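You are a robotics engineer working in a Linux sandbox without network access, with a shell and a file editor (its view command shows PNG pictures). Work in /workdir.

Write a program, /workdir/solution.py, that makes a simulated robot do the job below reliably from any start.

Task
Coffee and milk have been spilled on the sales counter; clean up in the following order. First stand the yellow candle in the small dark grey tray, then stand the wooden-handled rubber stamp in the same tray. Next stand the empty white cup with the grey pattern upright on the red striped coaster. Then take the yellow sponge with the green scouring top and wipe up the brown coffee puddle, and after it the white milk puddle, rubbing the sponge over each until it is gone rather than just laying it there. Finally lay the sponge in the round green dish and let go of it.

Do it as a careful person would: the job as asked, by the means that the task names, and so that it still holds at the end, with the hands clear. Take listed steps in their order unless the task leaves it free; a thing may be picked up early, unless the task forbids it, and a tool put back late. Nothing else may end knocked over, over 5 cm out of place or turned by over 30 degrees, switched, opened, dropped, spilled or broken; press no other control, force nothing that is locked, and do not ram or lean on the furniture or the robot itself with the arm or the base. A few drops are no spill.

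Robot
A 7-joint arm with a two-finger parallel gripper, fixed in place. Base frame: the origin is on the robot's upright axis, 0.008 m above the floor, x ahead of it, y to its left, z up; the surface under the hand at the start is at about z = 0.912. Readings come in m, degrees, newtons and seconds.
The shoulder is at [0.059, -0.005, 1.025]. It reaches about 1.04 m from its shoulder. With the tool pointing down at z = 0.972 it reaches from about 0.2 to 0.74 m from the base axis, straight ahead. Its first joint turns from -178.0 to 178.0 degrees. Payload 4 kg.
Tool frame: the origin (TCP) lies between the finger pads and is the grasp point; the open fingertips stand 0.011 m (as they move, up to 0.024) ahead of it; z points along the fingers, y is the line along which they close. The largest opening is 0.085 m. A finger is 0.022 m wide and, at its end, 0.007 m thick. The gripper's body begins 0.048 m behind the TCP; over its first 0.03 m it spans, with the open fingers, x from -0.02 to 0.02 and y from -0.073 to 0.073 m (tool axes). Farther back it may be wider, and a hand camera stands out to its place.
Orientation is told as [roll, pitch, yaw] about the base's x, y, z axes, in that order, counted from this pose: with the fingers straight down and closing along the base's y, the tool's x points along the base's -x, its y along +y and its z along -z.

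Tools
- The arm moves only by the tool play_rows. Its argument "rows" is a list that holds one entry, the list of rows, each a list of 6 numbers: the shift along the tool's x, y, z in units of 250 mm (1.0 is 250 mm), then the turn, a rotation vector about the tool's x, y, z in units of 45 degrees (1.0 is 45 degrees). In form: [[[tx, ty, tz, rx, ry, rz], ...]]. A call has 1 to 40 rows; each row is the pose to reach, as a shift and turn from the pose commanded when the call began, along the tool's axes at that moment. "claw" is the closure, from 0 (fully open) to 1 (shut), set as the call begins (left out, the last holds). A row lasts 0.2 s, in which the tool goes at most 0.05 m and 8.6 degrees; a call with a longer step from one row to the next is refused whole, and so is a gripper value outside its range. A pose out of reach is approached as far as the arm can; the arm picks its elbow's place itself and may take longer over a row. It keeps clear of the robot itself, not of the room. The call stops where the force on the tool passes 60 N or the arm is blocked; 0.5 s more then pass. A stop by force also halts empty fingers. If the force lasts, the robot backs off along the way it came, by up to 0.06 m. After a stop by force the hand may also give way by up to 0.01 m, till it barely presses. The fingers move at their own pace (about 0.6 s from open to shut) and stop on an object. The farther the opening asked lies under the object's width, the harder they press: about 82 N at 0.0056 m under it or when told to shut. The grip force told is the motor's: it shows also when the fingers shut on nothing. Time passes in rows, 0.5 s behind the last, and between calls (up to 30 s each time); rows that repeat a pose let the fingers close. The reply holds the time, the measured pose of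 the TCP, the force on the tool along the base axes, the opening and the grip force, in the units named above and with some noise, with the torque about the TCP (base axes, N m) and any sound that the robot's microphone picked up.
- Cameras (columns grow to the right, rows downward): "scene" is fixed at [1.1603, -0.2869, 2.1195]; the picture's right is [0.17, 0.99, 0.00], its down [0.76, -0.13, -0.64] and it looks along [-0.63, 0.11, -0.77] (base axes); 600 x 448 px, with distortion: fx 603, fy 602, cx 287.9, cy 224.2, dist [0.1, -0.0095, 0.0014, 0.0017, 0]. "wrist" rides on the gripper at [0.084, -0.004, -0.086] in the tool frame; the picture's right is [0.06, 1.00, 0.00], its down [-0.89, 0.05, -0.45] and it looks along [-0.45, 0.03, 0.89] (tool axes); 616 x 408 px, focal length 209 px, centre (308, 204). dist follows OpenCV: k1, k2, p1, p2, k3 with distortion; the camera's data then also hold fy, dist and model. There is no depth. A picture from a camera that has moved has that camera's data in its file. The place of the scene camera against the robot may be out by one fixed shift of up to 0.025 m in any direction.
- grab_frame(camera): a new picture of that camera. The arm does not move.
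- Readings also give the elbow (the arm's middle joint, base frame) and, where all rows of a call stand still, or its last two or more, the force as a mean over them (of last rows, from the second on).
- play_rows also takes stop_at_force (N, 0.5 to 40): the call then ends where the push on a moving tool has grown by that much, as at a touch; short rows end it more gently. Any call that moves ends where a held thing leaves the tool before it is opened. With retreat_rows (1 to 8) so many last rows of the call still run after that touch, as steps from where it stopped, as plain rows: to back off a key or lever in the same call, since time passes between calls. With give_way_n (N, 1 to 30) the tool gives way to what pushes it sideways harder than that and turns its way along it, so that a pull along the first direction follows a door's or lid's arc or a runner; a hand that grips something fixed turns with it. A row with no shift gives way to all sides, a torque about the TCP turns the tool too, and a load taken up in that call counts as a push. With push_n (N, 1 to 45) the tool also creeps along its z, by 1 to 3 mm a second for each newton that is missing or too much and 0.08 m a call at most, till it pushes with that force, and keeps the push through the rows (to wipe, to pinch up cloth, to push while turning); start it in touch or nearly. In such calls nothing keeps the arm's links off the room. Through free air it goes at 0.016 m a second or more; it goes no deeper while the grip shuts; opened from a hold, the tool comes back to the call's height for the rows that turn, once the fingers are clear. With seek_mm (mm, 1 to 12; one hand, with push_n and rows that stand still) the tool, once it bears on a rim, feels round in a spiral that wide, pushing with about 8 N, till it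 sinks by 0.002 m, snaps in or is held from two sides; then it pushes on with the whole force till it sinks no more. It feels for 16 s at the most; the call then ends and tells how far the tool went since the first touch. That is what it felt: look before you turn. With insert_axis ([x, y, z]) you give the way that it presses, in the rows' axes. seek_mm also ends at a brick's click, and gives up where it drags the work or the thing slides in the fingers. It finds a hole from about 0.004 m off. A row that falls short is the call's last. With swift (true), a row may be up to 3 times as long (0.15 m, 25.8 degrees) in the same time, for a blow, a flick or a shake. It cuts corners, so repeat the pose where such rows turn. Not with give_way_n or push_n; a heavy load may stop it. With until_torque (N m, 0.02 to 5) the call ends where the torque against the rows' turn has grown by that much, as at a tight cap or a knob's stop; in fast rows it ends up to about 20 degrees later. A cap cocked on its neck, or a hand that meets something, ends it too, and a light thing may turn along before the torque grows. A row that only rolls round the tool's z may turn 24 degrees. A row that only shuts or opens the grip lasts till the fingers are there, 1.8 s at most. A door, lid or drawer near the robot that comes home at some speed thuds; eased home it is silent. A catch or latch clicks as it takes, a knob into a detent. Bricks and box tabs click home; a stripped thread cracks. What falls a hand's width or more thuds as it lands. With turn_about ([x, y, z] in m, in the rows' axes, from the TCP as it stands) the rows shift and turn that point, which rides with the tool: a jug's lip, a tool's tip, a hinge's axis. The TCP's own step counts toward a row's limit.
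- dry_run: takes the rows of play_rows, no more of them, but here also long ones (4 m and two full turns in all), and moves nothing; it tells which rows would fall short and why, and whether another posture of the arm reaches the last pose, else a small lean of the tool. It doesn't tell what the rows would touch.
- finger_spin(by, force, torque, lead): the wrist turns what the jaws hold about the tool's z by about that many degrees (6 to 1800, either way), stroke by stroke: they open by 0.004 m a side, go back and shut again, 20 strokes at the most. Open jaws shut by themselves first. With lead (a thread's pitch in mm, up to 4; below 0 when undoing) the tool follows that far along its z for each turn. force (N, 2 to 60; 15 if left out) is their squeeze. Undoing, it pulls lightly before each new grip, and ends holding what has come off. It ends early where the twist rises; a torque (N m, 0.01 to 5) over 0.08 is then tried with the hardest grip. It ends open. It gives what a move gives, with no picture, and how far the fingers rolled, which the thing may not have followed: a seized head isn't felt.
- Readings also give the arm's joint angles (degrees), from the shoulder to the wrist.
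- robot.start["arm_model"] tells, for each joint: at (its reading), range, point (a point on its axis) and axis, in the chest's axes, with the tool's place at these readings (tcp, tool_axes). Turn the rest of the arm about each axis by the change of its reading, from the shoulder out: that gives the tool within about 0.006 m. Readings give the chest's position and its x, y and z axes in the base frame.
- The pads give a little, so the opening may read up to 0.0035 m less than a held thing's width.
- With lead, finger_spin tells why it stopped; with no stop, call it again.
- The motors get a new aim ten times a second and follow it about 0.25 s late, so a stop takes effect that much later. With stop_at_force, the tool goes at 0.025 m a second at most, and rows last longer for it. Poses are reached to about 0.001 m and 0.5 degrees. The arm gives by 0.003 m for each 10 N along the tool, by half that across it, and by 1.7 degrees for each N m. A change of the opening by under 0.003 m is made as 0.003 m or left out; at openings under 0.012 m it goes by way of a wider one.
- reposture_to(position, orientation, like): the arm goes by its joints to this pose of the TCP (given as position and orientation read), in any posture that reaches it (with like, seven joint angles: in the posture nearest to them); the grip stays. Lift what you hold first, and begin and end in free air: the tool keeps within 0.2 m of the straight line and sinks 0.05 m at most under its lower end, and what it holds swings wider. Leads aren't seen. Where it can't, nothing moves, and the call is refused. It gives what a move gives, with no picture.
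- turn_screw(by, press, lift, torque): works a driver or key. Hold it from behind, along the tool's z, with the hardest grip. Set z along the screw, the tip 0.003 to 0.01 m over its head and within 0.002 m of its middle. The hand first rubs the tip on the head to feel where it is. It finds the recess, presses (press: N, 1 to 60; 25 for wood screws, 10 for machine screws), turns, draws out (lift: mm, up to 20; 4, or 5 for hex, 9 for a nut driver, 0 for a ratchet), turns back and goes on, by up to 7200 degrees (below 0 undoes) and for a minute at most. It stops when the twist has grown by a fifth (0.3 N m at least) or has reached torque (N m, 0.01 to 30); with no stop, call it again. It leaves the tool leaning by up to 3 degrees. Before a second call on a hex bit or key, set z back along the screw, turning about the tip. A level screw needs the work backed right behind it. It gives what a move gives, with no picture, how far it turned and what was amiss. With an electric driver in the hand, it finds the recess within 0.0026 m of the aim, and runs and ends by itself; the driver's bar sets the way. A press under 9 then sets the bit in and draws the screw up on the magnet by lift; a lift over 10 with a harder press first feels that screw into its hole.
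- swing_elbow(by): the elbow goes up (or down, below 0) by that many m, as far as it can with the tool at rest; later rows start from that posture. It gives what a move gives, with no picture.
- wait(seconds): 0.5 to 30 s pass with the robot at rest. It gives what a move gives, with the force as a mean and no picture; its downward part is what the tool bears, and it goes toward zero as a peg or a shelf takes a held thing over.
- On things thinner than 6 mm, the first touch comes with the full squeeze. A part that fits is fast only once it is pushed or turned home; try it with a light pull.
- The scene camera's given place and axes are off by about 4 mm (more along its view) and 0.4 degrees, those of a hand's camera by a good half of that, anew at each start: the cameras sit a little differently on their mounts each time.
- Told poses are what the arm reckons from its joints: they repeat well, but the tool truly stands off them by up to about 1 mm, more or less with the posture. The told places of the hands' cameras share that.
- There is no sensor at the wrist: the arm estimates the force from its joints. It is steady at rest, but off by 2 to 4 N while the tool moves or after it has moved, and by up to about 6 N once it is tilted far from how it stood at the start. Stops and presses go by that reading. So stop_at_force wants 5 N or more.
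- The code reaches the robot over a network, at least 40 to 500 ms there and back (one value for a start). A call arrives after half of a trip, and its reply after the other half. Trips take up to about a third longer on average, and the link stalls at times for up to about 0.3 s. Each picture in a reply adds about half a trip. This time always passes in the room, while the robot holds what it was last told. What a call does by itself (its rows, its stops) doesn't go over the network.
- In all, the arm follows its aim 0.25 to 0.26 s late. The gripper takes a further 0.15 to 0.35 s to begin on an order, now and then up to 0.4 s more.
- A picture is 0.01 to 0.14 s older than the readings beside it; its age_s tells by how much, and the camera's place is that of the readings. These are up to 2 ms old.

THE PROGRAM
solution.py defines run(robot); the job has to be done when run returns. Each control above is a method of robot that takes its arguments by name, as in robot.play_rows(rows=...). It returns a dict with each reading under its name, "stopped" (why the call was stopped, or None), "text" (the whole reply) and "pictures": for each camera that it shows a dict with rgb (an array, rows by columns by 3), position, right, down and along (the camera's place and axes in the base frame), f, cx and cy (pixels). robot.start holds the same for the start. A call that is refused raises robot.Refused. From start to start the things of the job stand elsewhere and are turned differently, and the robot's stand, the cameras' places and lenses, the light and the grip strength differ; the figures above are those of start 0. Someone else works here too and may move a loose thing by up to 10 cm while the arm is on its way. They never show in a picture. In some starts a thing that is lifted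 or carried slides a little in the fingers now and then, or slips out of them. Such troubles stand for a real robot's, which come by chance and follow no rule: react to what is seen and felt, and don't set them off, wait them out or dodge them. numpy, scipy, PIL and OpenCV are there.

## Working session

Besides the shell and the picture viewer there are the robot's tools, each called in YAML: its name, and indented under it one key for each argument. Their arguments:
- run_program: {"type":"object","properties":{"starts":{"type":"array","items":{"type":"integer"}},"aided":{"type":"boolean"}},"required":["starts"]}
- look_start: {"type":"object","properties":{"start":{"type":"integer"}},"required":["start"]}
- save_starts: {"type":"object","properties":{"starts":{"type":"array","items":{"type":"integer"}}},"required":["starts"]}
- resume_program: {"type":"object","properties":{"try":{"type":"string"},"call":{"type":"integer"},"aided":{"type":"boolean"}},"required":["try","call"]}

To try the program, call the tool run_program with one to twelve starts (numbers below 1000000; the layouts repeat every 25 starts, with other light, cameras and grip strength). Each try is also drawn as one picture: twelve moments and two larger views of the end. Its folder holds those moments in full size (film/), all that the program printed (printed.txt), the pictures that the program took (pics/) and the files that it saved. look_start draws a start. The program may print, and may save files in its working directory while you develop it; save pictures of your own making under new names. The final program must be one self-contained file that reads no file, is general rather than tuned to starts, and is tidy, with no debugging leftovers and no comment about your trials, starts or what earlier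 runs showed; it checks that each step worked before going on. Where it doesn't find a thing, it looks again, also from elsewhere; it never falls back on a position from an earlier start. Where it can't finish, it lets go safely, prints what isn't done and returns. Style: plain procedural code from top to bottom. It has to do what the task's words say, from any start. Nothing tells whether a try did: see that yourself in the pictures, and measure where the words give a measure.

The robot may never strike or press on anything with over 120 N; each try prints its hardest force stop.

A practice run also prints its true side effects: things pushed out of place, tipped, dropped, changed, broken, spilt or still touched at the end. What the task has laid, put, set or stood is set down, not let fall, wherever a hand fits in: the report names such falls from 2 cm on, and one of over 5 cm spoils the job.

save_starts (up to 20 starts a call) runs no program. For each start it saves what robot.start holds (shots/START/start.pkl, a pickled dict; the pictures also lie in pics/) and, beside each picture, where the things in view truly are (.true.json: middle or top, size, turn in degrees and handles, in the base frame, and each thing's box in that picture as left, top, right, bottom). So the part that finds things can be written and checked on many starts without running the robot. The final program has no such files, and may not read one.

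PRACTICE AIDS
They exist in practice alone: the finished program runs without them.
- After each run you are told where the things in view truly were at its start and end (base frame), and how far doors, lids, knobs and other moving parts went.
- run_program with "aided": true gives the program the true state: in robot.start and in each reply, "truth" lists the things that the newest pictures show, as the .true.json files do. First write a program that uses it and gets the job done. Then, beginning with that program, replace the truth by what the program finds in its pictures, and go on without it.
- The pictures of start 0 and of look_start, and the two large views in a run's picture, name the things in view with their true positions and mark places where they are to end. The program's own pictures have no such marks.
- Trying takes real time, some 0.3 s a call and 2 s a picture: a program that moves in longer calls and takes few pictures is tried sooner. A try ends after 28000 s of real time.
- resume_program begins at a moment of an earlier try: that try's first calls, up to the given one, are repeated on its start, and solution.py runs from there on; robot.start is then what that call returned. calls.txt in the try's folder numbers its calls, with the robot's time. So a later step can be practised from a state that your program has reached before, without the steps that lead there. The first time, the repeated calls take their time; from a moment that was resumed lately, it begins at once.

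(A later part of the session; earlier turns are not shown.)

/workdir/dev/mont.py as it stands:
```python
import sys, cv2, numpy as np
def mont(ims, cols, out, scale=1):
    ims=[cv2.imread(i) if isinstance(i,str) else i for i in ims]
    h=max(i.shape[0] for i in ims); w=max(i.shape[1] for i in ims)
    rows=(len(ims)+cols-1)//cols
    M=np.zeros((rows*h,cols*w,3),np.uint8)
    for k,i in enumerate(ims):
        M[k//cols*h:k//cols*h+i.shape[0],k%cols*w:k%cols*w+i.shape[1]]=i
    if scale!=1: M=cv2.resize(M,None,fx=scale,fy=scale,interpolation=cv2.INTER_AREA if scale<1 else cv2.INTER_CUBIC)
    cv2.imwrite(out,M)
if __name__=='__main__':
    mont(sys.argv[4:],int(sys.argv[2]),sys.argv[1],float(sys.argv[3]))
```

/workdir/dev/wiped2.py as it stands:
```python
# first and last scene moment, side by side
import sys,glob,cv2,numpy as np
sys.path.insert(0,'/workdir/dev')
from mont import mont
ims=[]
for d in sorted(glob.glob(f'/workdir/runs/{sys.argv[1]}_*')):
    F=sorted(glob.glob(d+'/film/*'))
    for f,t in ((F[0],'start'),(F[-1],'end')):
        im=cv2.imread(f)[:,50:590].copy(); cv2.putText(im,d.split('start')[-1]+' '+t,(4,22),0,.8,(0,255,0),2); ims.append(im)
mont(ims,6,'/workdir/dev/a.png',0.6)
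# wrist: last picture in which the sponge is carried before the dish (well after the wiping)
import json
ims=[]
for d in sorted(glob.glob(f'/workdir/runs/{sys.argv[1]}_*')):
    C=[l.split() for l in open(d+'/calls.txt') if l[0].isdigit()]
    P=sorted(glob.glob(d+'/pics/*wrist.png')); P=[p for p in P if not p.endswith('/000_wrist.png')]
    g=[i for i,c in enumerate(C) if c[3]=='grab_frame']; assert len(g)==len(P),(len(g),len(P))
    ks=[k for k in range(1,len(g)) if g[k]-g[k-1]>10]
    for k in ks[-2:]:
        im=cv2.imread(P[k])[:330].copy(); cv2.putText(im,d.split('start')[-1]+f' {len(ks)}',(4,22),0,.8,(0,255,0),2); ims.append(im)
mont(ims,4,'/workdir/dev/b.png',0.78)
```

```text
truly, at the end (base frame, m): beeswax candle middle [0.396, -0.496, 0.964], turned -131.0 degrees; jewellery tray middle [0.404, -0.444, 0.922], turned 86.0 degrees; rubber stamp middle [0.406, -0.398, 0.958], turned 57.0 degrees; white dye cup middle [0.501, 0.468, 0.958], turned -88.0 degrees; felted coaster middle [0.501, 0.47, 0.917], turned -110.0 degrees; sponge middle [0.498, 0.289, 0.934]; glazed dish middle [0.495, 0.29, 0.929], turned 164.0 degrees; cash register cash key middle [0.615, -0.169, 1.037], slid to -0.0 (shut 0.0, open 0.006); cash register open key middle [0.622, -0.105, 1.037], slid to -0.0 (shut 0.0, open 0.006); cash register card key middle [0.664, -0.175, 1.037], slid to -0.0 (shut 0.0, open 0.006)
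truly, parts that move: cash register zero key slides from 0 (shut) to 6 (open) mm: -0 at the start, -0 to -0 on the way, -0 at the end; cash register open key slides from 0 (shut) to 6 (open) mm: -0 at the start, -0 to -0 on the way, -0 at the end; cash register three key slides from 0 (shut) to 6 (open) mm: -0 at the start, -0 to -0 on the way, -0 at the end; cash register two key slides from 0 (shut) to 6 (open) mm: -0 at the start, -0 to -0 on the way, -0 at the end; cash register one key slides from 0 (shut) to 6 (open) mm: -0 at the start, -0 to -0 on the way, -0 at the end; cash register cash key slides from 0 (shut) to 6 (open) mm: -0 at the start, -0 to -0 on the way, -0 at the end; cash register void key slides from 0 (shut) to 6 (open) mm: -0 at the start, -0 to -0 on the way, -0 at the end; cash register six key slides from 0 (shut) to 6 (open) mm: -0 at the start, -0 to -0 on the way, -0 at the end
Done: look the counter over.
Done: stand the candle in the tray.
Done: stand the stamp in the tray.
Done: stand the cup on the coaster.
Done: find the coffee.
Done: find the milk.
Done: wipe up the coffee.
Done: wipe up the milk.
Done: lay the sponge in the dish.
Done: check the cup again.
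Done: check the candle again.
Done: check the stamp again.

start 2410: the program ran to its end; ended at 420 s after 195 calls; force stops 0; side effects: none; picture: runs/029_start2410/film.png
truly, at the start (base frame, m): beeswax candle middle [0.318, -0.391, 0.961], turned 167.0 degrees; jewellery tray middle [0.45, -0.443, 0.923], turned -103.0 degrees; rubber stamp middle [0.541, -0.229, 0.955], turned -37.0 degrees; white dye cup middle [0.526, 0.242, 0.953], turned -169.0 degrees; felted coaster middle [0.403, 0.529, 0.919], turned -6.0 degrees; sponge middle [0.37, 0.147, 0.932]; glazed dish middle [0.398, 0.362, 0.931], turned 168.0 degrees; cash register cash key middle [0.568, -0.104, 1.039], slid to -0.0 (shut 0.0, open 0.006); cash register card key middle [0.618, -0.105, 1.039], slid to -0.0 (shut 0.0, open 0.006); cash register open key middle [0.57, -0.039, 1.039], slid to -0.0 (shut 0.0, open 0.006); cash register void key middle [0.62, -0.04, 1.039], slid to -0.0 (shut 0.0, open 0.006); price scanner middle [0.64, -0.421, 0.966], turned -91.0 degrees; cash register three key middle [0.595, 0.03, 1.039], slid to -0.0 (shut 0.0, open 0.006); cash register add key middle [0.669, -0.041, 1.039], slid to -0.0 (shut 0.0, open 0.006); cash drawer middle [0.613, 0.0, 0.951], slid to 0.0 (shut 0.0, open 0.2); cash register zero key middle [0.558, 0.071, 1.039], slid to -0.0 (shut 0.0, open 0.006)
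truly, at the end (base frame, m): beeswax candle middle [0.436, -0.492, 0.966], turned 171.0 degrees; jewellery tray middle [0.45, -0.443, 0.923], turned -103.0 degrees; rubber stamp middle [0.457, -0.407, 0.96], turned -41.0 degrees; white dye cup middle [0.407, 0.527, 0.959], turned 161.0 degrees; felted coaster middle [0.403, 0.529, 0.919], turned -6.0 degrees; sponge middle [0.404, 0.361, 0.936]; glazed dish middle [0.398, 0.362, 0.931], turned 168.0 degrees; cash register cash key middle [0.568, -0.104, 1.039], slid to -0.0 (shut 0.0, open 0.006); cash register open key middle [0.57, -0.039, 1.039], slid to -0.0 (shut 0.0, open 0.006); cash register card key middle [0.618, -0.105, 1.039], slid to -0.0 (shut 0.0, open 0.006); cash register void key middle [0.62, -0.04, 1.039], slid to -0.0 (shut 0.0, open 0.006); cash register three key middle [0.595, 0.03, 1.039], slid to -0.0 (shut 0.0, open 0.006)
truly, parts that move: cash register cash key slides from 0 (shut) to 6 (open) mm: -0 at the start, -0 to -0 on the way, -0 at the end; cash register card key slides from 0 (shut) to 6 (open) mm: -0 at the start, -0 to -0 on the way, -0 at the end; cash register open key slides from 0 (shut) to 6 (open) mm: -0 at the start, -0 to -0 on the way, -0 at the end; cash register void key slides from 0 (shut) to 6 (open) mm: -0 at the start, -0 to -0 on the way, -0 at the end; cash register three key slides from 0 (shut) to 6 (open) mm: -0 at the start, -0 to -0 on the way, -0 at the end; cash register add key slides from 0 (shut) to 6 (open) mm: -0 at the start, -0 to -0 on the way, -0 at the end; cash drawer slides from 0 (shut) to 200 (open) mm: 0 at the start, 0 to 0 on the way, 0 at the end; cash register zero key slides from 0 (shut) to 6 (open) mm: -0 at the start, -0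 to -0 on the way, -0 at the end
Done: look the counter over.
Done: stand the candle in the tray.
Done: stand the stamp in the tray.
Done: stand the cup on the coaster.
Done: find the coffee.
Done: find the milk.
Done: wipe up the coffee.
Done: wipe up the milk.
Done: lay the sponge in the dish.
Done: check the cup again.
Done: check the candle again.
Done: check the stamp again.

start 2512: the program ran to its end; ended at 488 s after 199 calls; force stops 0; side effects: none; picture: runs/029_start2512/film.png
truly, at the start (base frame, m): beeswax candle middle [0.431, -0.267, 0.963], turned -25.0 degrees; jewellery tray middle [0.368, -0.396, 0.926], turned 7.0 degrees; rubber stamp middle [0.656, -0.194, 0.957], turned 34.0 degrees; white dye cup middle [0.548, 0.302, 0.955], turned -176.0 degrees; felted coaster middle [0.375, 0.598, 0.921], turned 13.0 degrees; sponge middle [0.362, 0.251, 0.934]; glazed dish middle [0.418, 0.411, 0.933], turned 170.0 degrees; cash register cash key middle [0.586, -0.048, 1.041], slid to -0.0 (shut 0.0, open 0.006); cash register open key middle [0.588, 0.017, 1.041], slid to -0.0 (shut 0.0, open 0.006); cash register card key middle [0.636, -0.049, 1.041], slid to -0.0 (shut 0.0, open 0.006); cash register void key middle [0.638, 0.016, 1.041], slid to -0.0 (shut 0.0, open 0.006); cash register zero key middle [0.577, 0.128, 1.041], slid to -0.0 (shut 0.0, open 0.006); cash register three key middle [0.614, 0.087, 1.041], slid to -0.0 (shut 0.0, open 0.006); cash register two key middle [0.615, 0.127, 1.041], slid to -0.0 (shut 0.0, open 0.006); cash register six key middle [0.652, 0.085, 1.041], slid to -0.0 (shut 0.0, open 0.006); cash register add key middle [0.688, 0.014, 1.041], slid to -0.0 (shut 0.0, open 0.006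)
truly, at the end (base frame, m): beeswax candle middle [0.309, -0.406, 0.968], turned -44.0 degrees; jewellery tray middle [0.368, -0.396, 0.926], turned 7.0 degrees; rubber stamp middle [0.421, -0.393, 0.962], turned 100.0 degrees; white dye cup middle [0.377, 0.597, 0.961], turned 164.0 degrees; felted coaster middle [0.375, 0.599, 0.921], turned 13.0 degrees; sponge middle [0.419, 0.411, 0.938]; glazed dish middle [0.418, 0.411, 0.933], turned 170.0 degrees; cash register cash key middle [0.586, -0.048, 1.041], slid to -0.0 (shut 0.0, open 0.006); gift voucher middle [0.4, -0.593, 0.923], turned -96.0 degrees; cash register card key middle [0.636, -0.049, 1.041], slid to -0.0 (shut 0.0, open 0.006)
truly, parts that move: cash register cash key slides from 0 (shut) to 6 (open) mm: -0 at the start, -0 to -0 on the way, -0 at the end; cash register open key slides from 0 (shut) to 6 (open) mm: -0 at the start, -0 to -0 on the way, -0 at the end; cash register card key slides from 0 (shut) to 6 (open) mm: -0 at the start, -0 to -0 on the way, -0 at the end; cash register void key slides from 0 (shut) to 6 (open) mm: -0 at the start, -0 to -0 on the way, -0 at the end; cash register zero key slides from 0 (shut) to 6 (open) mm: -0 at the start, -0 to -0 on the way, -0 at the end; cash register three key slides from 0 (shut) to 6 (open) mm: -0 at the start, -0 to -0 on the way, -0 at the end; cash register two key slides from 0 (shut) to 6 (open) mm: -0 at the start, -0 to -0 on the way, -0 at the end; cash register six key slides from 0 (shut) to 6 (open) mm: -0 at the start, -0 to -0 on the way, -0 at the end
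Done: look the counter over.
Done: stand the candle in the tray.
Done: stand the stamp in the tray.
Done: stand the cup on the coaster.
Done: find the coffee.
Done: find the milk.
Done: wipe up the coffee.
Done: wipe up the milk.
Done: lay the sponge in the dish.
Done: check the cup again.
Done: check the candle again.
Done: check the stamp again.

start 2614: the program ran to its end; ended at 433 s after 196 calls; force stops 0; side effects: none; picture: runs/029_start2614/film.png
truly, at the start (base frame, m): beeswax candle middle [0.291, -0.444, 0.969], turned -13.0 degrees; jewellery tray middle [0.41, -0.38, 0.932], turned 94.0 degrees; rubber stamp middle [0.523, -0.273, 0.963], turned 166.0 degrees; white dye cup middle [0.58, 0.189, 0.962], turned 70.0 degrees; felted coaster middle [0.375, 0.476, 0.927], turned 172.0 degrees; sponge middle [0.384, 0.113, 0.94]; glazed dish middle [0.389, 0.303, 0.939], turned -175.0 degrees; cash register open key middle [0.529, -0.095, 1.047], slid to -0.0 (shut 0.0, open 0.006); cash register zero key middle [0.522, 0.015, 1.047], slid to -0.0 (shut 0.0, open 0.006); cash register cash key middle [0.524, -0.16, 1.047], slid to -0.0 (shut 0.0, open 0.006); cash register three key middle [0.557, -0.027, 1.047], slid to -0.0 (shut 0.0, open 0.006); cash register two key middle [0.56, 0.013, 1.047], slid to -0.0 (shut 0.0, open 0.006); cash register void key middle [0.579, -0.099, 1.047], slid to -0.0 (shut 0.0, open 0.006); cash register one key middle [0.563, 0.053, 1.047], slid to -0.0 (shut 0.0, open 0.006); cash register card key middle [0.574, -0.164, 1.047], slid to -0.0 (shut 0.0, open 0.006); cash register six key middle [0.595, -0.03, 1.047], slid to -0.0 (shut 0.0, open 0.006)
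truly, at the end (base frame, m): beeswax candle middle [0.41, -0.422, 0.974], turned 20.0 degrees; jewellery tray middle [0.41, -0.38, 0.932], turned 94.0 degrees; rubber stamp middle [0.403, -0.345, 0.968], turned 167.0 degrees; white dye cup middle [0.376, 0.474, 0.968], turned 46.0 degrees; felted coaster middle [0.375, 0.476, 0.927], turned 172.0 degrees; sponge middle [0.39, 0.3, 0.944]; glazed dish middle [0.389, 0.303, 0.939], turned -175.0 degrees; cash register cash key middle [0.524, -0.16, 1.047], slid to -0.0 (shut 0.0, open 0.006); cash register open key middle [0.529, -0.095, 1.047], slid to -0.0 (shut 0.0, open 0.006); cash register card key middle [0.574, -0.164, 1.047], slid to -0.0 (shut 0.0, open 0.006); cash register void key middle [0.579, -0.099, 1.047], slid to -0.0 (shut 0.0, open 0.006); cash register three key middle [0.557, -0.027, 1.047], slid to -0.0 (shut 0.0, open 0.006); cash register zero key middle [0.522, 0.015, 1.047], slid to -0.0 (shut 0.0, open 0.006); cash register add key middle [0.629, -0.102, 1.047], slid to -0.0 (shut 0.0, open 0.006); cash register six key middle [0.595, -0.03, 1.047], slid to -0.0 (shut 0.0, open 0.006); cash register two key middle [0.56, 0.013, 1.047], slid to -0.0 (shut 0.0, open 0.006)
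truly, parts that move: cash register open key slides from 0 (shut) to 6 (open) mm: -0 at the start, -0 to -0 on the way, -0 at the end; cash register zero key slides from 0 (shut) to 6 (open) mm: -0 at the start, -0 to -0 on the way, -0 at the end; cash register cash key slides from 0 (shut) to 6 (open) mm: -0 at the start, -0 to -0 on the way, -0 at the end; cash register three key slides from 0 (shut) to 6 (open) mm: -0 at the start, -0 to -0 on the way, -0 at the end; cash register two key slides from 0 (shut) to 6 (open) mm: -0 at the start, -0 to -0 on the way, -0 at the end; cash register void key slides from 0 (shut) to 6 (open) mm: -0 at the start, -0 to -0 on the way, -0 at the end; cash register one key slides from 0 (shut) to 6 (open) mm: -0 at the start, -0 to -0 on the way, -0 at the end; cash register card key slides from 0 (shut) to 6 (open) mm: -0 at the start, -0 to -0 on the way, -0 at the end
Done: look the counter over.
Done: stand the candle in the tray.
Done: stand the stamp in the tray.
Done: stand the cup on the coaster.
Done: find the coffee.
Done: find the milk.
Done: wipe up the coffee.
Done: wipe up the milk.
Done: lay the sponge in the dish.
Done: check the cup again.
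Done: check the candle again.
Done: check the stamp again.

start 2715: the program ran to its end; ended at 522 s after 208 calls; force stops 0; side effects: none; picture: runs/029_start2715/film.png
truly, at the start (base frame, m): beeswax candle middle [0.414, -0.291, 0.955], turned 100.0 degrees; jewellery tray middle [0.399, -0.449, 0.919], turned 3.0 degrees; rubber stamp middle [0.589, -0.196, 0.949], turned -131.0 degrees; white dye cup middle [0.482, 0.267, 0.948], turned -173.0 degrees; felted coaster middle [0.342, 0.537, 0.913], turned -177.0 degrees; sponge middle [0.305, 0.188, 0.927]; glazed dish middle [0.38, 0.381, 0.925], turned -178.0 degrees; cash register zero key middle [0.537, 0.109, 1.034], slid to -0.0 (shut 0.0, open 0.006); cash register one key middle [0.574, 0.15, 1.034], slid to -0.0 (shut 0.0, open 0.006); cash register two key middle [0.575, 0.11, 1.034], slid to -0.0 (shut 0.0, open 0.006); cash register four key middle [0.612, 0.151, 1.034], slid to -0.0 (shut 0.0, open 0.006); cash register three key middle [0.576, 0.07, 1.034], slid to -0.0 (shut 0.0, open 0.006); cash register five key middle [0.613, 0.111, 1.034], slid to -0.0 (shut 0.0, open 0.006); cash register open key middle [0.554, -0.001, 1.034], slid to -0.0 (shut 0.0, open 0.006); cash register six key middle [0.614, 0.071, 1.034], slid to -0.0 (shut 0.0, open 0.006); cash register seven key middle [0.649, 0.152, 1.034], slid to -0.0 (shut 0.0, open 0.006)
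truly, at the end (base frame, m): beeswax candle middle [0.343, -0.453, 0.96], turned 81.0 degrees; jewellery tray middle [0.399, -0.449, 0.919], turned 3.0 degrees; rubber stamp middle [0.438, -0.449, 0.954], turned -71.0 degrees; white dye cup middle [0.342, 0.539, 0.954], turned 177.0 degrees; felted coaster middle [0.342, 0.537, 0.913], turned -177.0 degrees; sponge middle [0.383, 0.38, 0.931]; glazed dish middle [0.38, 0.381, 0.925], turned -178.0 degrees; cash register cash key middle [0.556, -0.066, 1.034], slid to -0.0 (shut 0.0, open 0.006); cash register open key middle [0.554, -0.001, 1.034], slid to -0.0 (shut 0.0, open 0.006); cash register card key middle [0.606, -0.064, 1.034], slid to -0.0 (shut 0.0, open 0.006); gift voucher middle [0.403, -0.624, 0.916], turned -92.0 degrees
truly, parts that move: cash register zero key slides from 0 (shut) to 6 (open) mm: -0 at the start, -0 to -0 on the way, -0 at the end; cash register one key slides from 0 (shut) to 6 (open) mm: -0 at the start, -0 to -0 on the way, -0 at the end; cash register two key slides from 0 (shut) to 6 (open) mm: -0 at the start, -0 to -0 on the way, -0 at the end; cash register four key slides from 0 (shut) to 6 (open) mm: -0 at the start, -0 to -0 on the way, -0 at the end; cash register three key slides from 0 (shut) to 6 (open) mm: -0 at the start, -0 to -0 on the way, -0 at the end; cash register five key slides from 0 (shut) to 6 (open) mm: -0 at the start, -0 to -0 on the way, -0 at the end; cash register open key slides from 0 (shut) to 6 (open) mm: -0 at the start, -0 to -0 on the way, -0 at the end; cash register six key slides from 0 (shut) to 6 (open) mm: -0 at the start, -0 to -0 on the way, -0 at the end
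Done: look the counter over.
Done: stand the candle in the tray.
Done: stand the stamp in the tray.
Done: stand the cup on the coaster.
Done: find the coffee.
Done: find the milk.
Done: wipe up the coffee.
Done: wipe up the milk.
Done: lay the sponge in the dish.
Done: check the cup again.
Done: check the candle again.
Done: check the stamp again.

start 2816: the program ran to its end; ended at 528 s after 212 calls; force stops 0; side effects: none; picture: runs/029_start2816/film.png
truly, at the start (base frame, m): beeswax candle middle [0.264, -0.479, 0.973], turned 116.0 degrees; jewellery tray middle [0.128, -0.623, 0.937], turned -61.0 degrees; rubber stamp middle [0.326, -0.538, 0.967], turned 147.0 degrees; white dye cup middle [0.622, -0.171, 0.966], turned 132.0 degrees; felted coaster middle [0.732, 0.125, 0.931], turned -118.0 degrees; sponge middle [0.469, -0.198, 0.945]; glazed dish middle [0.598, 0.003, 0.944], turned 159.0 degrees; cash register cash key middle [0.44, -0.463, 1.052], slid to -0.0 (shut 0.0, open 0.006); cash register open key middle [0.481, -0.413, 1.052], slid to -0.0 (shut 0.0, open 0.006); cash register zero key middle [0.538, -0.318, 1.052], slid to -0.0 (shut 0.0, open 0.006); cash register card key middle [0.48, -0.495, 1.052], slid to -0.0 (shut 0.0, open 0.006); cash register three key middle [0.543, -0.373, 1.052], slid to -0.0 (shut 0.0, open 0.006); cash register void key middle [0.52, -0.444, 1.052], slid to -0.0 (shut 0.0, open 0.006); cash register two key middle [0.568, -0.341, 1.052], slid to -0.0 (shut 0.0, open 0.006); cash register six key middle [0.573, -0.396, 1.052], slid to -0.0 (shut 0.0, open 0.006); cash register one key middle [0.593, -0.31, 1.052], slid to -0.0 (shut 0.0, open 0.006)
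truly, at the end (base frame, m): beeswax candle middle [0.104, -0.578, 0.979], turned 67.0 degrees; jewellery tray middle [0.128, -0.623, 0.937], turned -61.0 degrees; rubber stamp middle [0.146, -0.663, 0.973], turned -163.0 degrees; white dye cup middle [0.732, 0.124, 0.972], turned 86.0 degrees; felted coaster middle [0.732, 0.125, 0.931], turned -118.0 degrees; sponge middle [0.595, 0.002, 0.949]; glazed dish middle [0.598, 0.003, 0.944], turned 159.0 degrees; cash register cash key middle [0.44, -0.463, 1.052], slid to -0.0 (shut 0.0, open 0.006); cash register open key middle [0.481, -0.413, 1.052], slid to -0.0 (shut 0.0, open 0.006); cash register card key middle [0.48, -0.495, 1.052], slid to -0.0 (shut 0.0, open 0.006)
truly, parts that move: cash register cash key slides from 0 (shut) to 6 (open) mm: -0 at the start, -0 to -0 on the way, -0 at the end; cash register open key slides from 0 (shut) to 6 (open) mm: -0 at the start, -0 to -0 on the way, -0 at the end; cash register zero key slides from 0 (shut) to 6 (open) mm: -0 at the start, -0 to -0 on the way, -0 at the end; cash register card key slides from 0 (shut) to 6 (open) mm: -0 at the start, -0 to -0 on the way, -0 at the end; cash register three key slides from 0 (shut) to 6 (open) mm: -0 at the start, -0 to -0 on the way, -0 at the end; cash register void key slides from 0 (shut) to 6 (open) mm: -0 at the start, -0 to -0 on the way, -0 at the end; cash register two key slides from 0 (shut) to 6 (open) mm: -0 at the start, -0 to -0 on the way, -0 at the end; cash register six key slides from 0 (shut) to 6 (open) mm: -0 at the start, -0 to -0 on the way, -0 at the end
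Done: look the counter over.
Done: stand the candle in the tray.
Done: stand the stamp in the tray.
Done: stand the cup on the coaster.
Done: find the coffee.
Done: find the milk.
Done: wipe up the coffee.
Done: wipe up the milk.
Done: lay the sponge in the dish.
Done: check the cup again.
Done: check the candle again.
Done: check the stamp again.

start 2918: the program ran to its end; ended at 449 s after 200 calls; force stops 0; side effects: none; picture: runs/029_start2918/film.png
truly, at the start (base frame, m): beeswax candle middle [0.044, -0.447, 0.97], turned 144.0 degrees; jewellery tray middle [0.077, -0.585, 0.933], turned -137.0 degrees; rubber stamp middle [0.106, -0.366, 0.964], turned 155.0 degrees; white dye cup middle [0.587, -0.125, 0.963], turned 141.0 degrees; felted coaster middle [0.688, 0.192, 0.928], turned 55.0 degrees; sponge middle [0.417, -0.09, 0.941]; glazed dish middle [0.576, 0.027, 0.94], turned 123.0 degrees; cash register cash key middle [0.376, -0.405, 1.048], slid to -0.0 (shut 0.0, open 0.006); cash register card key middle [0.411, -0.441, 1.048], slid to -0.0 (shut 0.0, open 0.006); cash register open key middle [0.422, -0.359, 1.048], slid to -0.0 (shut 0.0, open 0.006); price scanner middle [0.209, -0.684, 0.975], turned -135.0 degrees; cash register void key middle [0.457, -0.395, 1.048], slid to -0.0 (shut 0.0, open 0.006); cash register add key middle [0.493, -0.43, 1.048], slid to -0.0 (shut 0.0, open 0.006); cash register three key middle [0.488, -0.327, 1.048], slid to -0.0 (shut 0.0, open 0.006); gift voucher middle [-0.136, -0.674, 0.931], turned -139.0 degrees; cash drawer middle [0.48, -0.361, 0.961], slid to 0.0 (shut 0.0, open 0.2)
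truly, at the end (base frame, m): beeswax candle middle [0.035, -0.619, 0.975], turned 103.0 degrees; jewellery tray middle [0.077, -0.585, 0.933], turned -137.0 degrees; rubber stamp middle [0.113, -0.551, 0.969], turned 154.0 degrees; white dye cup middle [0.685, 0.192, 0.969], turned 112.0 degrees; felted coaster middle [0.688, 0.192, 0.928], turned 55.0 degrees; sponge middle [0.576, 0.027, 0.945]; glazed dish middle [0.576, 0.027, 0.94], turned 123.0 degrees; cash register cash key middle [0.376, -0.405, 1.048], slid to -0.0 (shut 0.0, open 0.006); cash register open key middle [0.422, -0.359, 1.048], slid to -0.0 (shut 0.0, open 0.006); cash register card key middle [0.411, -0.441, 1.048], slid to -0.0 (shut 0.0, open 0.006); cash register void key middle [0.457, -0.395, 1.048], slid to -0.0 (shut 0.0, open 0.006); cash register three key middle [0.488, -0.327, 1.048], slid to -0.0 (shut 0.0, open 0.006); price scanner middle [0.209, -0.684, 0.975], turned -135.0 degrees; cash register zero key middle [0.49, -0.272, 1.048], slid to -0.0 (shut 0.0, open 0.006)
truly, parts that move: cash register cash key slides from 0 (shut) to 6 (open) mm: -0 at the start, -0 to -0 on the way, -0 at the end; cash register card key slides from 0 (shut) to 6 (open) mm: -0 at the start, -0 to -0 on the way, -0 at the end; cash register open key slides from 0 (shut) to 6 (open) mm: -0 at the start, -0 to -0 on the way, -0 at the end; cash register void key slides from 0 (shut) to 6 (open) mm: -0 at the start, -0 to -0 on the way, -0 at the end; cash register add key slides from 0 (shut) to 6 (open) mm: -0 at the start, -0 to -0 on the way, -0 at the end; cash register three key slides from 0 (shut) to 6 (open) mm: -0 at the start, -0 to -0 on the way, -0 at the end; cash drawer slides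 from 0 (shut) to 200 (open) mm: 0 at the start, 0 to 0 on the way, 0 at the end; cash register zero key slides from 0 (shut) to 6 (open) mm: -0 at the start, -0 to -0 on the way, -0 at the end
Done: look the counter over.
Done: stand the candle in the tray.
Done: stand the stamp in the tray.
Done: stand the cup on the coaster.
Done: find the coffee.
Done: find the milk.
Done: wipe up the coffee.
Done: wipe up the milk.
Done: lay the sponge in the dish.
Done: check the cup again.
Done: check the candle again.
Done: check the stamp again.

start 3023: the program ran to its end; ended at 451 s after 201 calls; force stops 0; side effects: none; picture: runs/029_start3023/film.png
truly, at the start (base frame, m): beeswax candle middle [0.42, -0.279, 0.968], turned 56.0 degrees; jewellery tray middle [0.598, -0.239, 0.931], turned 0.0 degrees; rubber stamp middle [0.368, -0.11, 0.962], turned -94.0 degrees; white dye cup middle [0.624, 0.249, 0.961], turned -13.0 degrees; felted coaster middle [0.468, 0.536, 0.926], turned 83.0 degrees; sponge middle [0.416, 0.173, 0.939]; glazed dish middle [0.435, 0.35, 0.938], turned -15.0 degrees; cash register zero key middle [0.618, 0.082, 1.046], slid to -0.0 (shut 0.0, open 0.006); cash register one key middle [0.658, 0.12, 1.046], slid to -0.0 (shut 0.0, open 0.006); cash register two key middle [0.656, 0.08, 1.046], slid to -0.0 (shut 0.0, open 0.006); cash register four key middle [0.696, 0.118, 1.046], slid to -0.0 (shut 0.0, open 0.006); cash register three key middle [0.654, 0.04, 1.046], slid to -0.0 (shut 0.0, open 0.006); cash register five key middle [0.694, 0.078, 1.046], slid to -0.0 (shut 0.0, open 0.006); cash register open key middle [0.626, -0.029, 1.046], slid to -0.0 (shut 0.0, open 0.006); cash register six key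 middle [0.692, 0.038, 1.046], slid to -0.0 (shut 0.0, open 0.006); cash register seven key middle [0.734, 0.116, 1.046], slid to -0.0 (shut 0.0, open 0.006)
truly, at the end (base frame, m): beeswax candle middle [0.647, -0.24, 0.973], turned 27.0 degrees; jewellery tray middle [0.598, -0.239, 0.931], turned 0.0 degrees; rubber stamp middle [0.555, -0.24, 0.967], turned -70.0 degrees; white dye cup middle [0.468, 0.535, 0.967], turned 26.0 degrees; felted coaster middle [0.468, 0.536, 0.926], turned 83.0 degrees; sponge middle [0.442, 0.35, 0.943]; glazed dish middle [0.435, 0.35, 0.938], turned -15.0 degrees; cash register cash key middle [0.622, -0.094, 1.046], slid to -0.0 (shut 0.0, open 0.006); cash register open key middle [0.626, -0.029, 1.046], slid to -0.0 (shut 0.0, open 0.006); cash register card key middle [0.672, -0.096, 1.046], slid to -0.0 (shut 0.0, open 0.006); cash register void key middle [0.676, -0.031, 1.046], slid to -0.0 (shut 0.0, open 0.006); cash register zero key middle [0.618, 0.082, 1.046], slid to -0.0 (shut 0.0, open 0.006); cash register three key middle [0.654, 0.04, 1.046], slid to -0.0 (shut 0.0, open 0.006); cash register two key middle [0.656, 0.08, 1.046], slid to -0.0 (shut 0.0, open 0.006); cash register six key middle [0.692, 0.038, 1.046], slid to -0.0 (shut 0.0, open 0.006); cash register add key middle [0.726, -0.034, 1.046], slid to -0.0 (shut 0.0, open 0.006)
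truly, parts that move: cash register zero key slides from 0 (shut) to 6 (open) mm: -0 at the start, -0 to -0 on the way, -0 at the end; cash register one key slides from 0 (shut) to 6 (open) mm: -0 at the start, -0 to -0 on the way, -0 at the end; cash register two key slides from 0 (shut) to 6 (open) mm: -0 at the start, -0 to -0 on the way, -0 at the end; cash register four key slides from 0 (shut) to 6 (open) mm: -0 at the start, -0 to -0 on the way, -0 at the end; cash register three key slides from 0 (shut) to 6 (open) mm: -0 at the start, -0 to -0 on the way, -0 at the end; cash register five key slides from 0 (shut) to 6 (open) mm: -0 at the start, -0 to -0 on the way, -0 at the end; cash register open key slides from 0 (shut) to 6 (open) mm: -0 at the start, -0 to -0 on the way, -0 at the end; cash register six key slides from 0 (shut) to 6 (open) mm: -0 at the start, -0 to -0 on the way, -0 at the end
Done: look the counter over.
Done: stand the candle in the tray.
Done: stand the stamp in the tray.
Done: stand the cup on the coaster.
Done: find the coffee.
Done: find the milk.
Done: wipe up the coffee.
Done: wipe up the milk.
Done: lay the sponge in the dish.
Done: check the cup again.
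Done: check the candle again.
Done: check the stamp again.

start 3124: the program ran to its end; ended at 506 s after 202 calls; force stops 0; side effects: none; picture: runs/029_start3124/film.png
truly, at the start (base frame, m): beeswax candle middle [0.288, -0.202, 0.965], turned -78.0 degrees; jewellery tray middle [0.299, -0.375, 0.929], turned 97.0 degrees; rubber stamp middle [0.502, -0.288, 0.959], turned -152.0 degrees; white dye cup middle [0.529, 0.223, 0.958], turned -170.0 degrees; felted coaster middle [0.415, 0.521, 0.923], turned 172.0 degrees; sponge middle [0.376, 0.152, 0.937]; glazed dish middle [0.42, 0.35, 0.936], turned 177.0 degrees; cash register zero key middle [0.556, 0.062, 1.044], slid to -0.0 (shut 0.0, open 0.006); cash register one key middle [0.598, 0.097, 1.044], slid to -0.0 (shut 0.0, open 0.006); cash register two key middle [0.594, 0.057, 1.044], slid to -0.0 (shut 0.0, open 0.006); cash register three key middle [0.589, 0.018, 1.044], slid to -0.0 (shut 0.0, open 0.006); cash register open key middle [0.558, -0.049, 1.044], slid to -0.0 (shut 0.0, open 0.006); cash register four key middle [0.636, 0.093, 1.044], slid to -0.0 (shut 0.0, open 0.006); cash register five key middle [0.632, 0.053, 1.044], slid to -0.0 (shut 0.0, open 0.006); cash register six key middle [0.627, 0.013, 1.044], slid to -0.0 (shut 0.0, open 0.006); cash register void key middle [0.607, -0.055, 1.044], slid to -0.0 (shut 0.0, open 0.006)
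truly, at the end (base frame, m): beeswax candle middle [0.301, -0.422, 0.971], turned -101.0 degrees; jewellery tray middle [0.3, -0.375, 0.929], turned 97.0 degrees; rubber stamp middle [0.292, -0.327, 0.965], turned -142.0 degrees; white dye cup middle [0.415, 0.521, 0.964], turned 165.0 degrees; felted coaster middle [0.415, 0.521, 0.923], turned 172.0 degrees; sponge middle [0.422, 0.351, 0.941]; glazed dish middle [0.421, 0.351, 0.936], turned 177.0 degrees; cash register cash key middle [0.55, -0.114, 1.044], slid to -0.0 (shut 0.0, open 0.006); cash register card key middle [0.6, -0.119, 1.044], slid to -0.0 (shut 0.0, open 0.006); cash register open key middle [0.558, -0.049, 1.044], slid to -0.0 (shut 0.0, open 0.006); gift voucher middle [0.318, -0.642, 0.926], turned -101.0 degrees
truly, parts that move: cash register zero key slides from 0 (shut) to 6 (open) mm: -0 at the start, -0 to -0 on the way, -0 at the end; cash register one key slides from 0 (shut) to 6 (open) mm: -0 at the start, -0 to -0 on the way, -0 at the end; cash register two key slides from 0 (shut) to 6 (open) mm: -0 at the start, -0 to -0 on the way, -0 at the end; cash register three key slides from 0 (shut) to 6 (open) mm: -0 at the start, -0 to -0 on the way, -0 at the end; cash register open key slides from 0 (shut) to 6 (open) mm: -0 at the start, -0 to -0 on the way, -0 at the end; cash register four key slides from 0 (shut) to 6 (open) mm: -0 at the start, -0 to -0 on the way, -0 at the end; cash register five key slides from 0 (shut) to 6 (open) mm: -0 at the start, -0 to -0 on the way, -0 at the end; cash register six key slides from 0 (shut) to 6 (open) mm: -0 at the start, -0 to -0 on the way, -0 at the end
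Done: look the counter over.
Done: stand the candle in the tray.
Done: stand the stamp in the tray.
Done: stand the cup on the coaster.
Done: find the coffee.
Done: find the milk.
Done: wipe up the coffee.
Done: wipe up the milk.
Done: lay the sponge in the dish.
Done: check the cup again.
Done: check the candle again.
Done: check the stamp again.
```

```bash
cd /workdir; python3 dev/wiped2.py 029; python3 -c "
import cv2
b=cv2.imread('dev/b.png'); cv2.imwrite('dev/b.png',cv2.resize(b,None,fx=.7,fy=.7,interpolation=cv2.INTER_AREA))"; md5sum solution.py runs/029_start3124/solution.py runs/028_start200/solution.py; grep -l "Trouble\|Not done" runs/02[89]_*/printed.txt
```

```text
ef4693b17950ef4263b186175942fab4  solution.py
ef4693b17950ef4263b186175942fab4  runs/029_start3124/solution.py
ef4693b17950ef4263b186175942fab4  runs/028_start200/solution.py
```

View /workdir/dev/a.png

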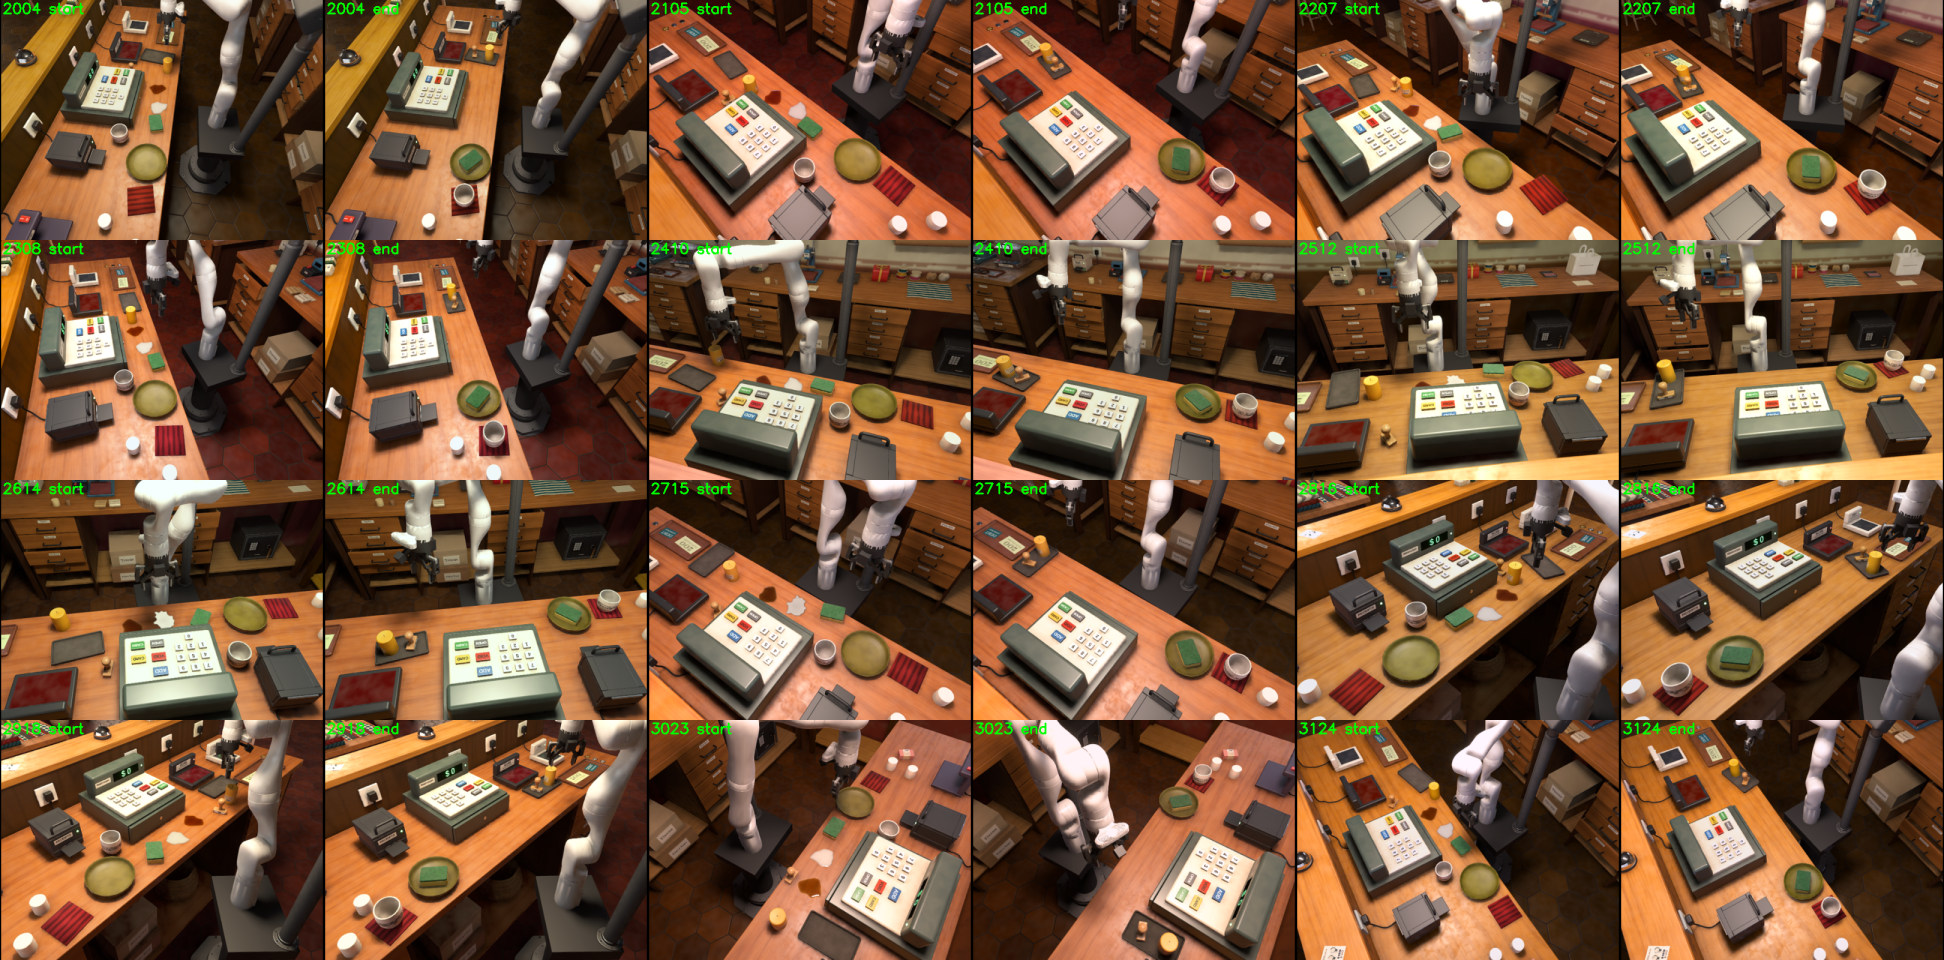

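View /workdir/dev/b.png

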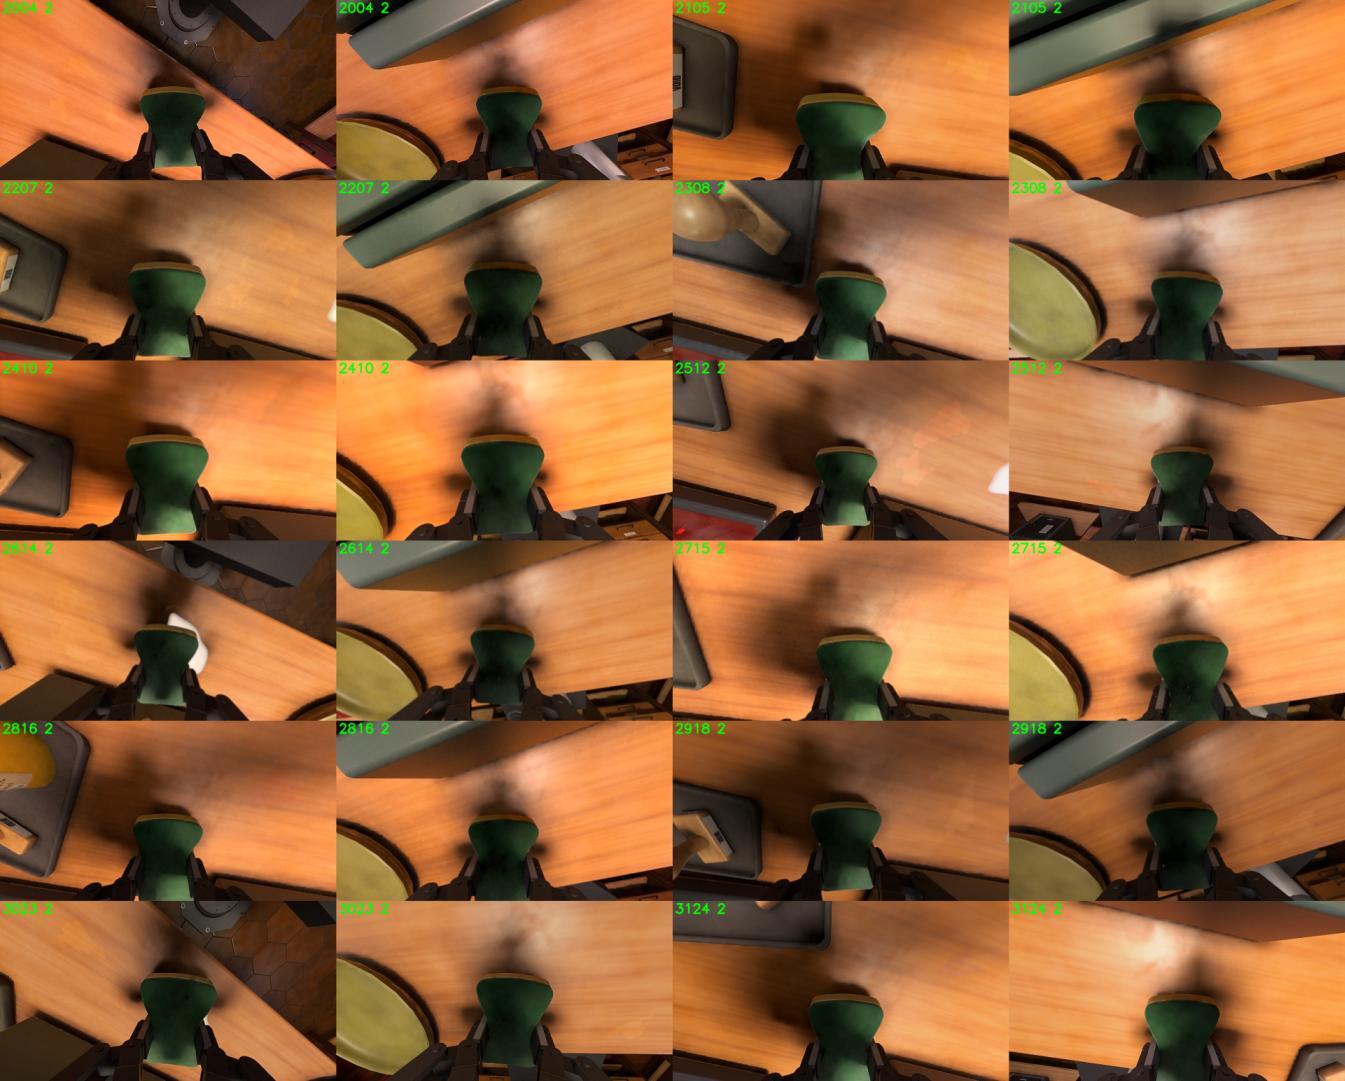

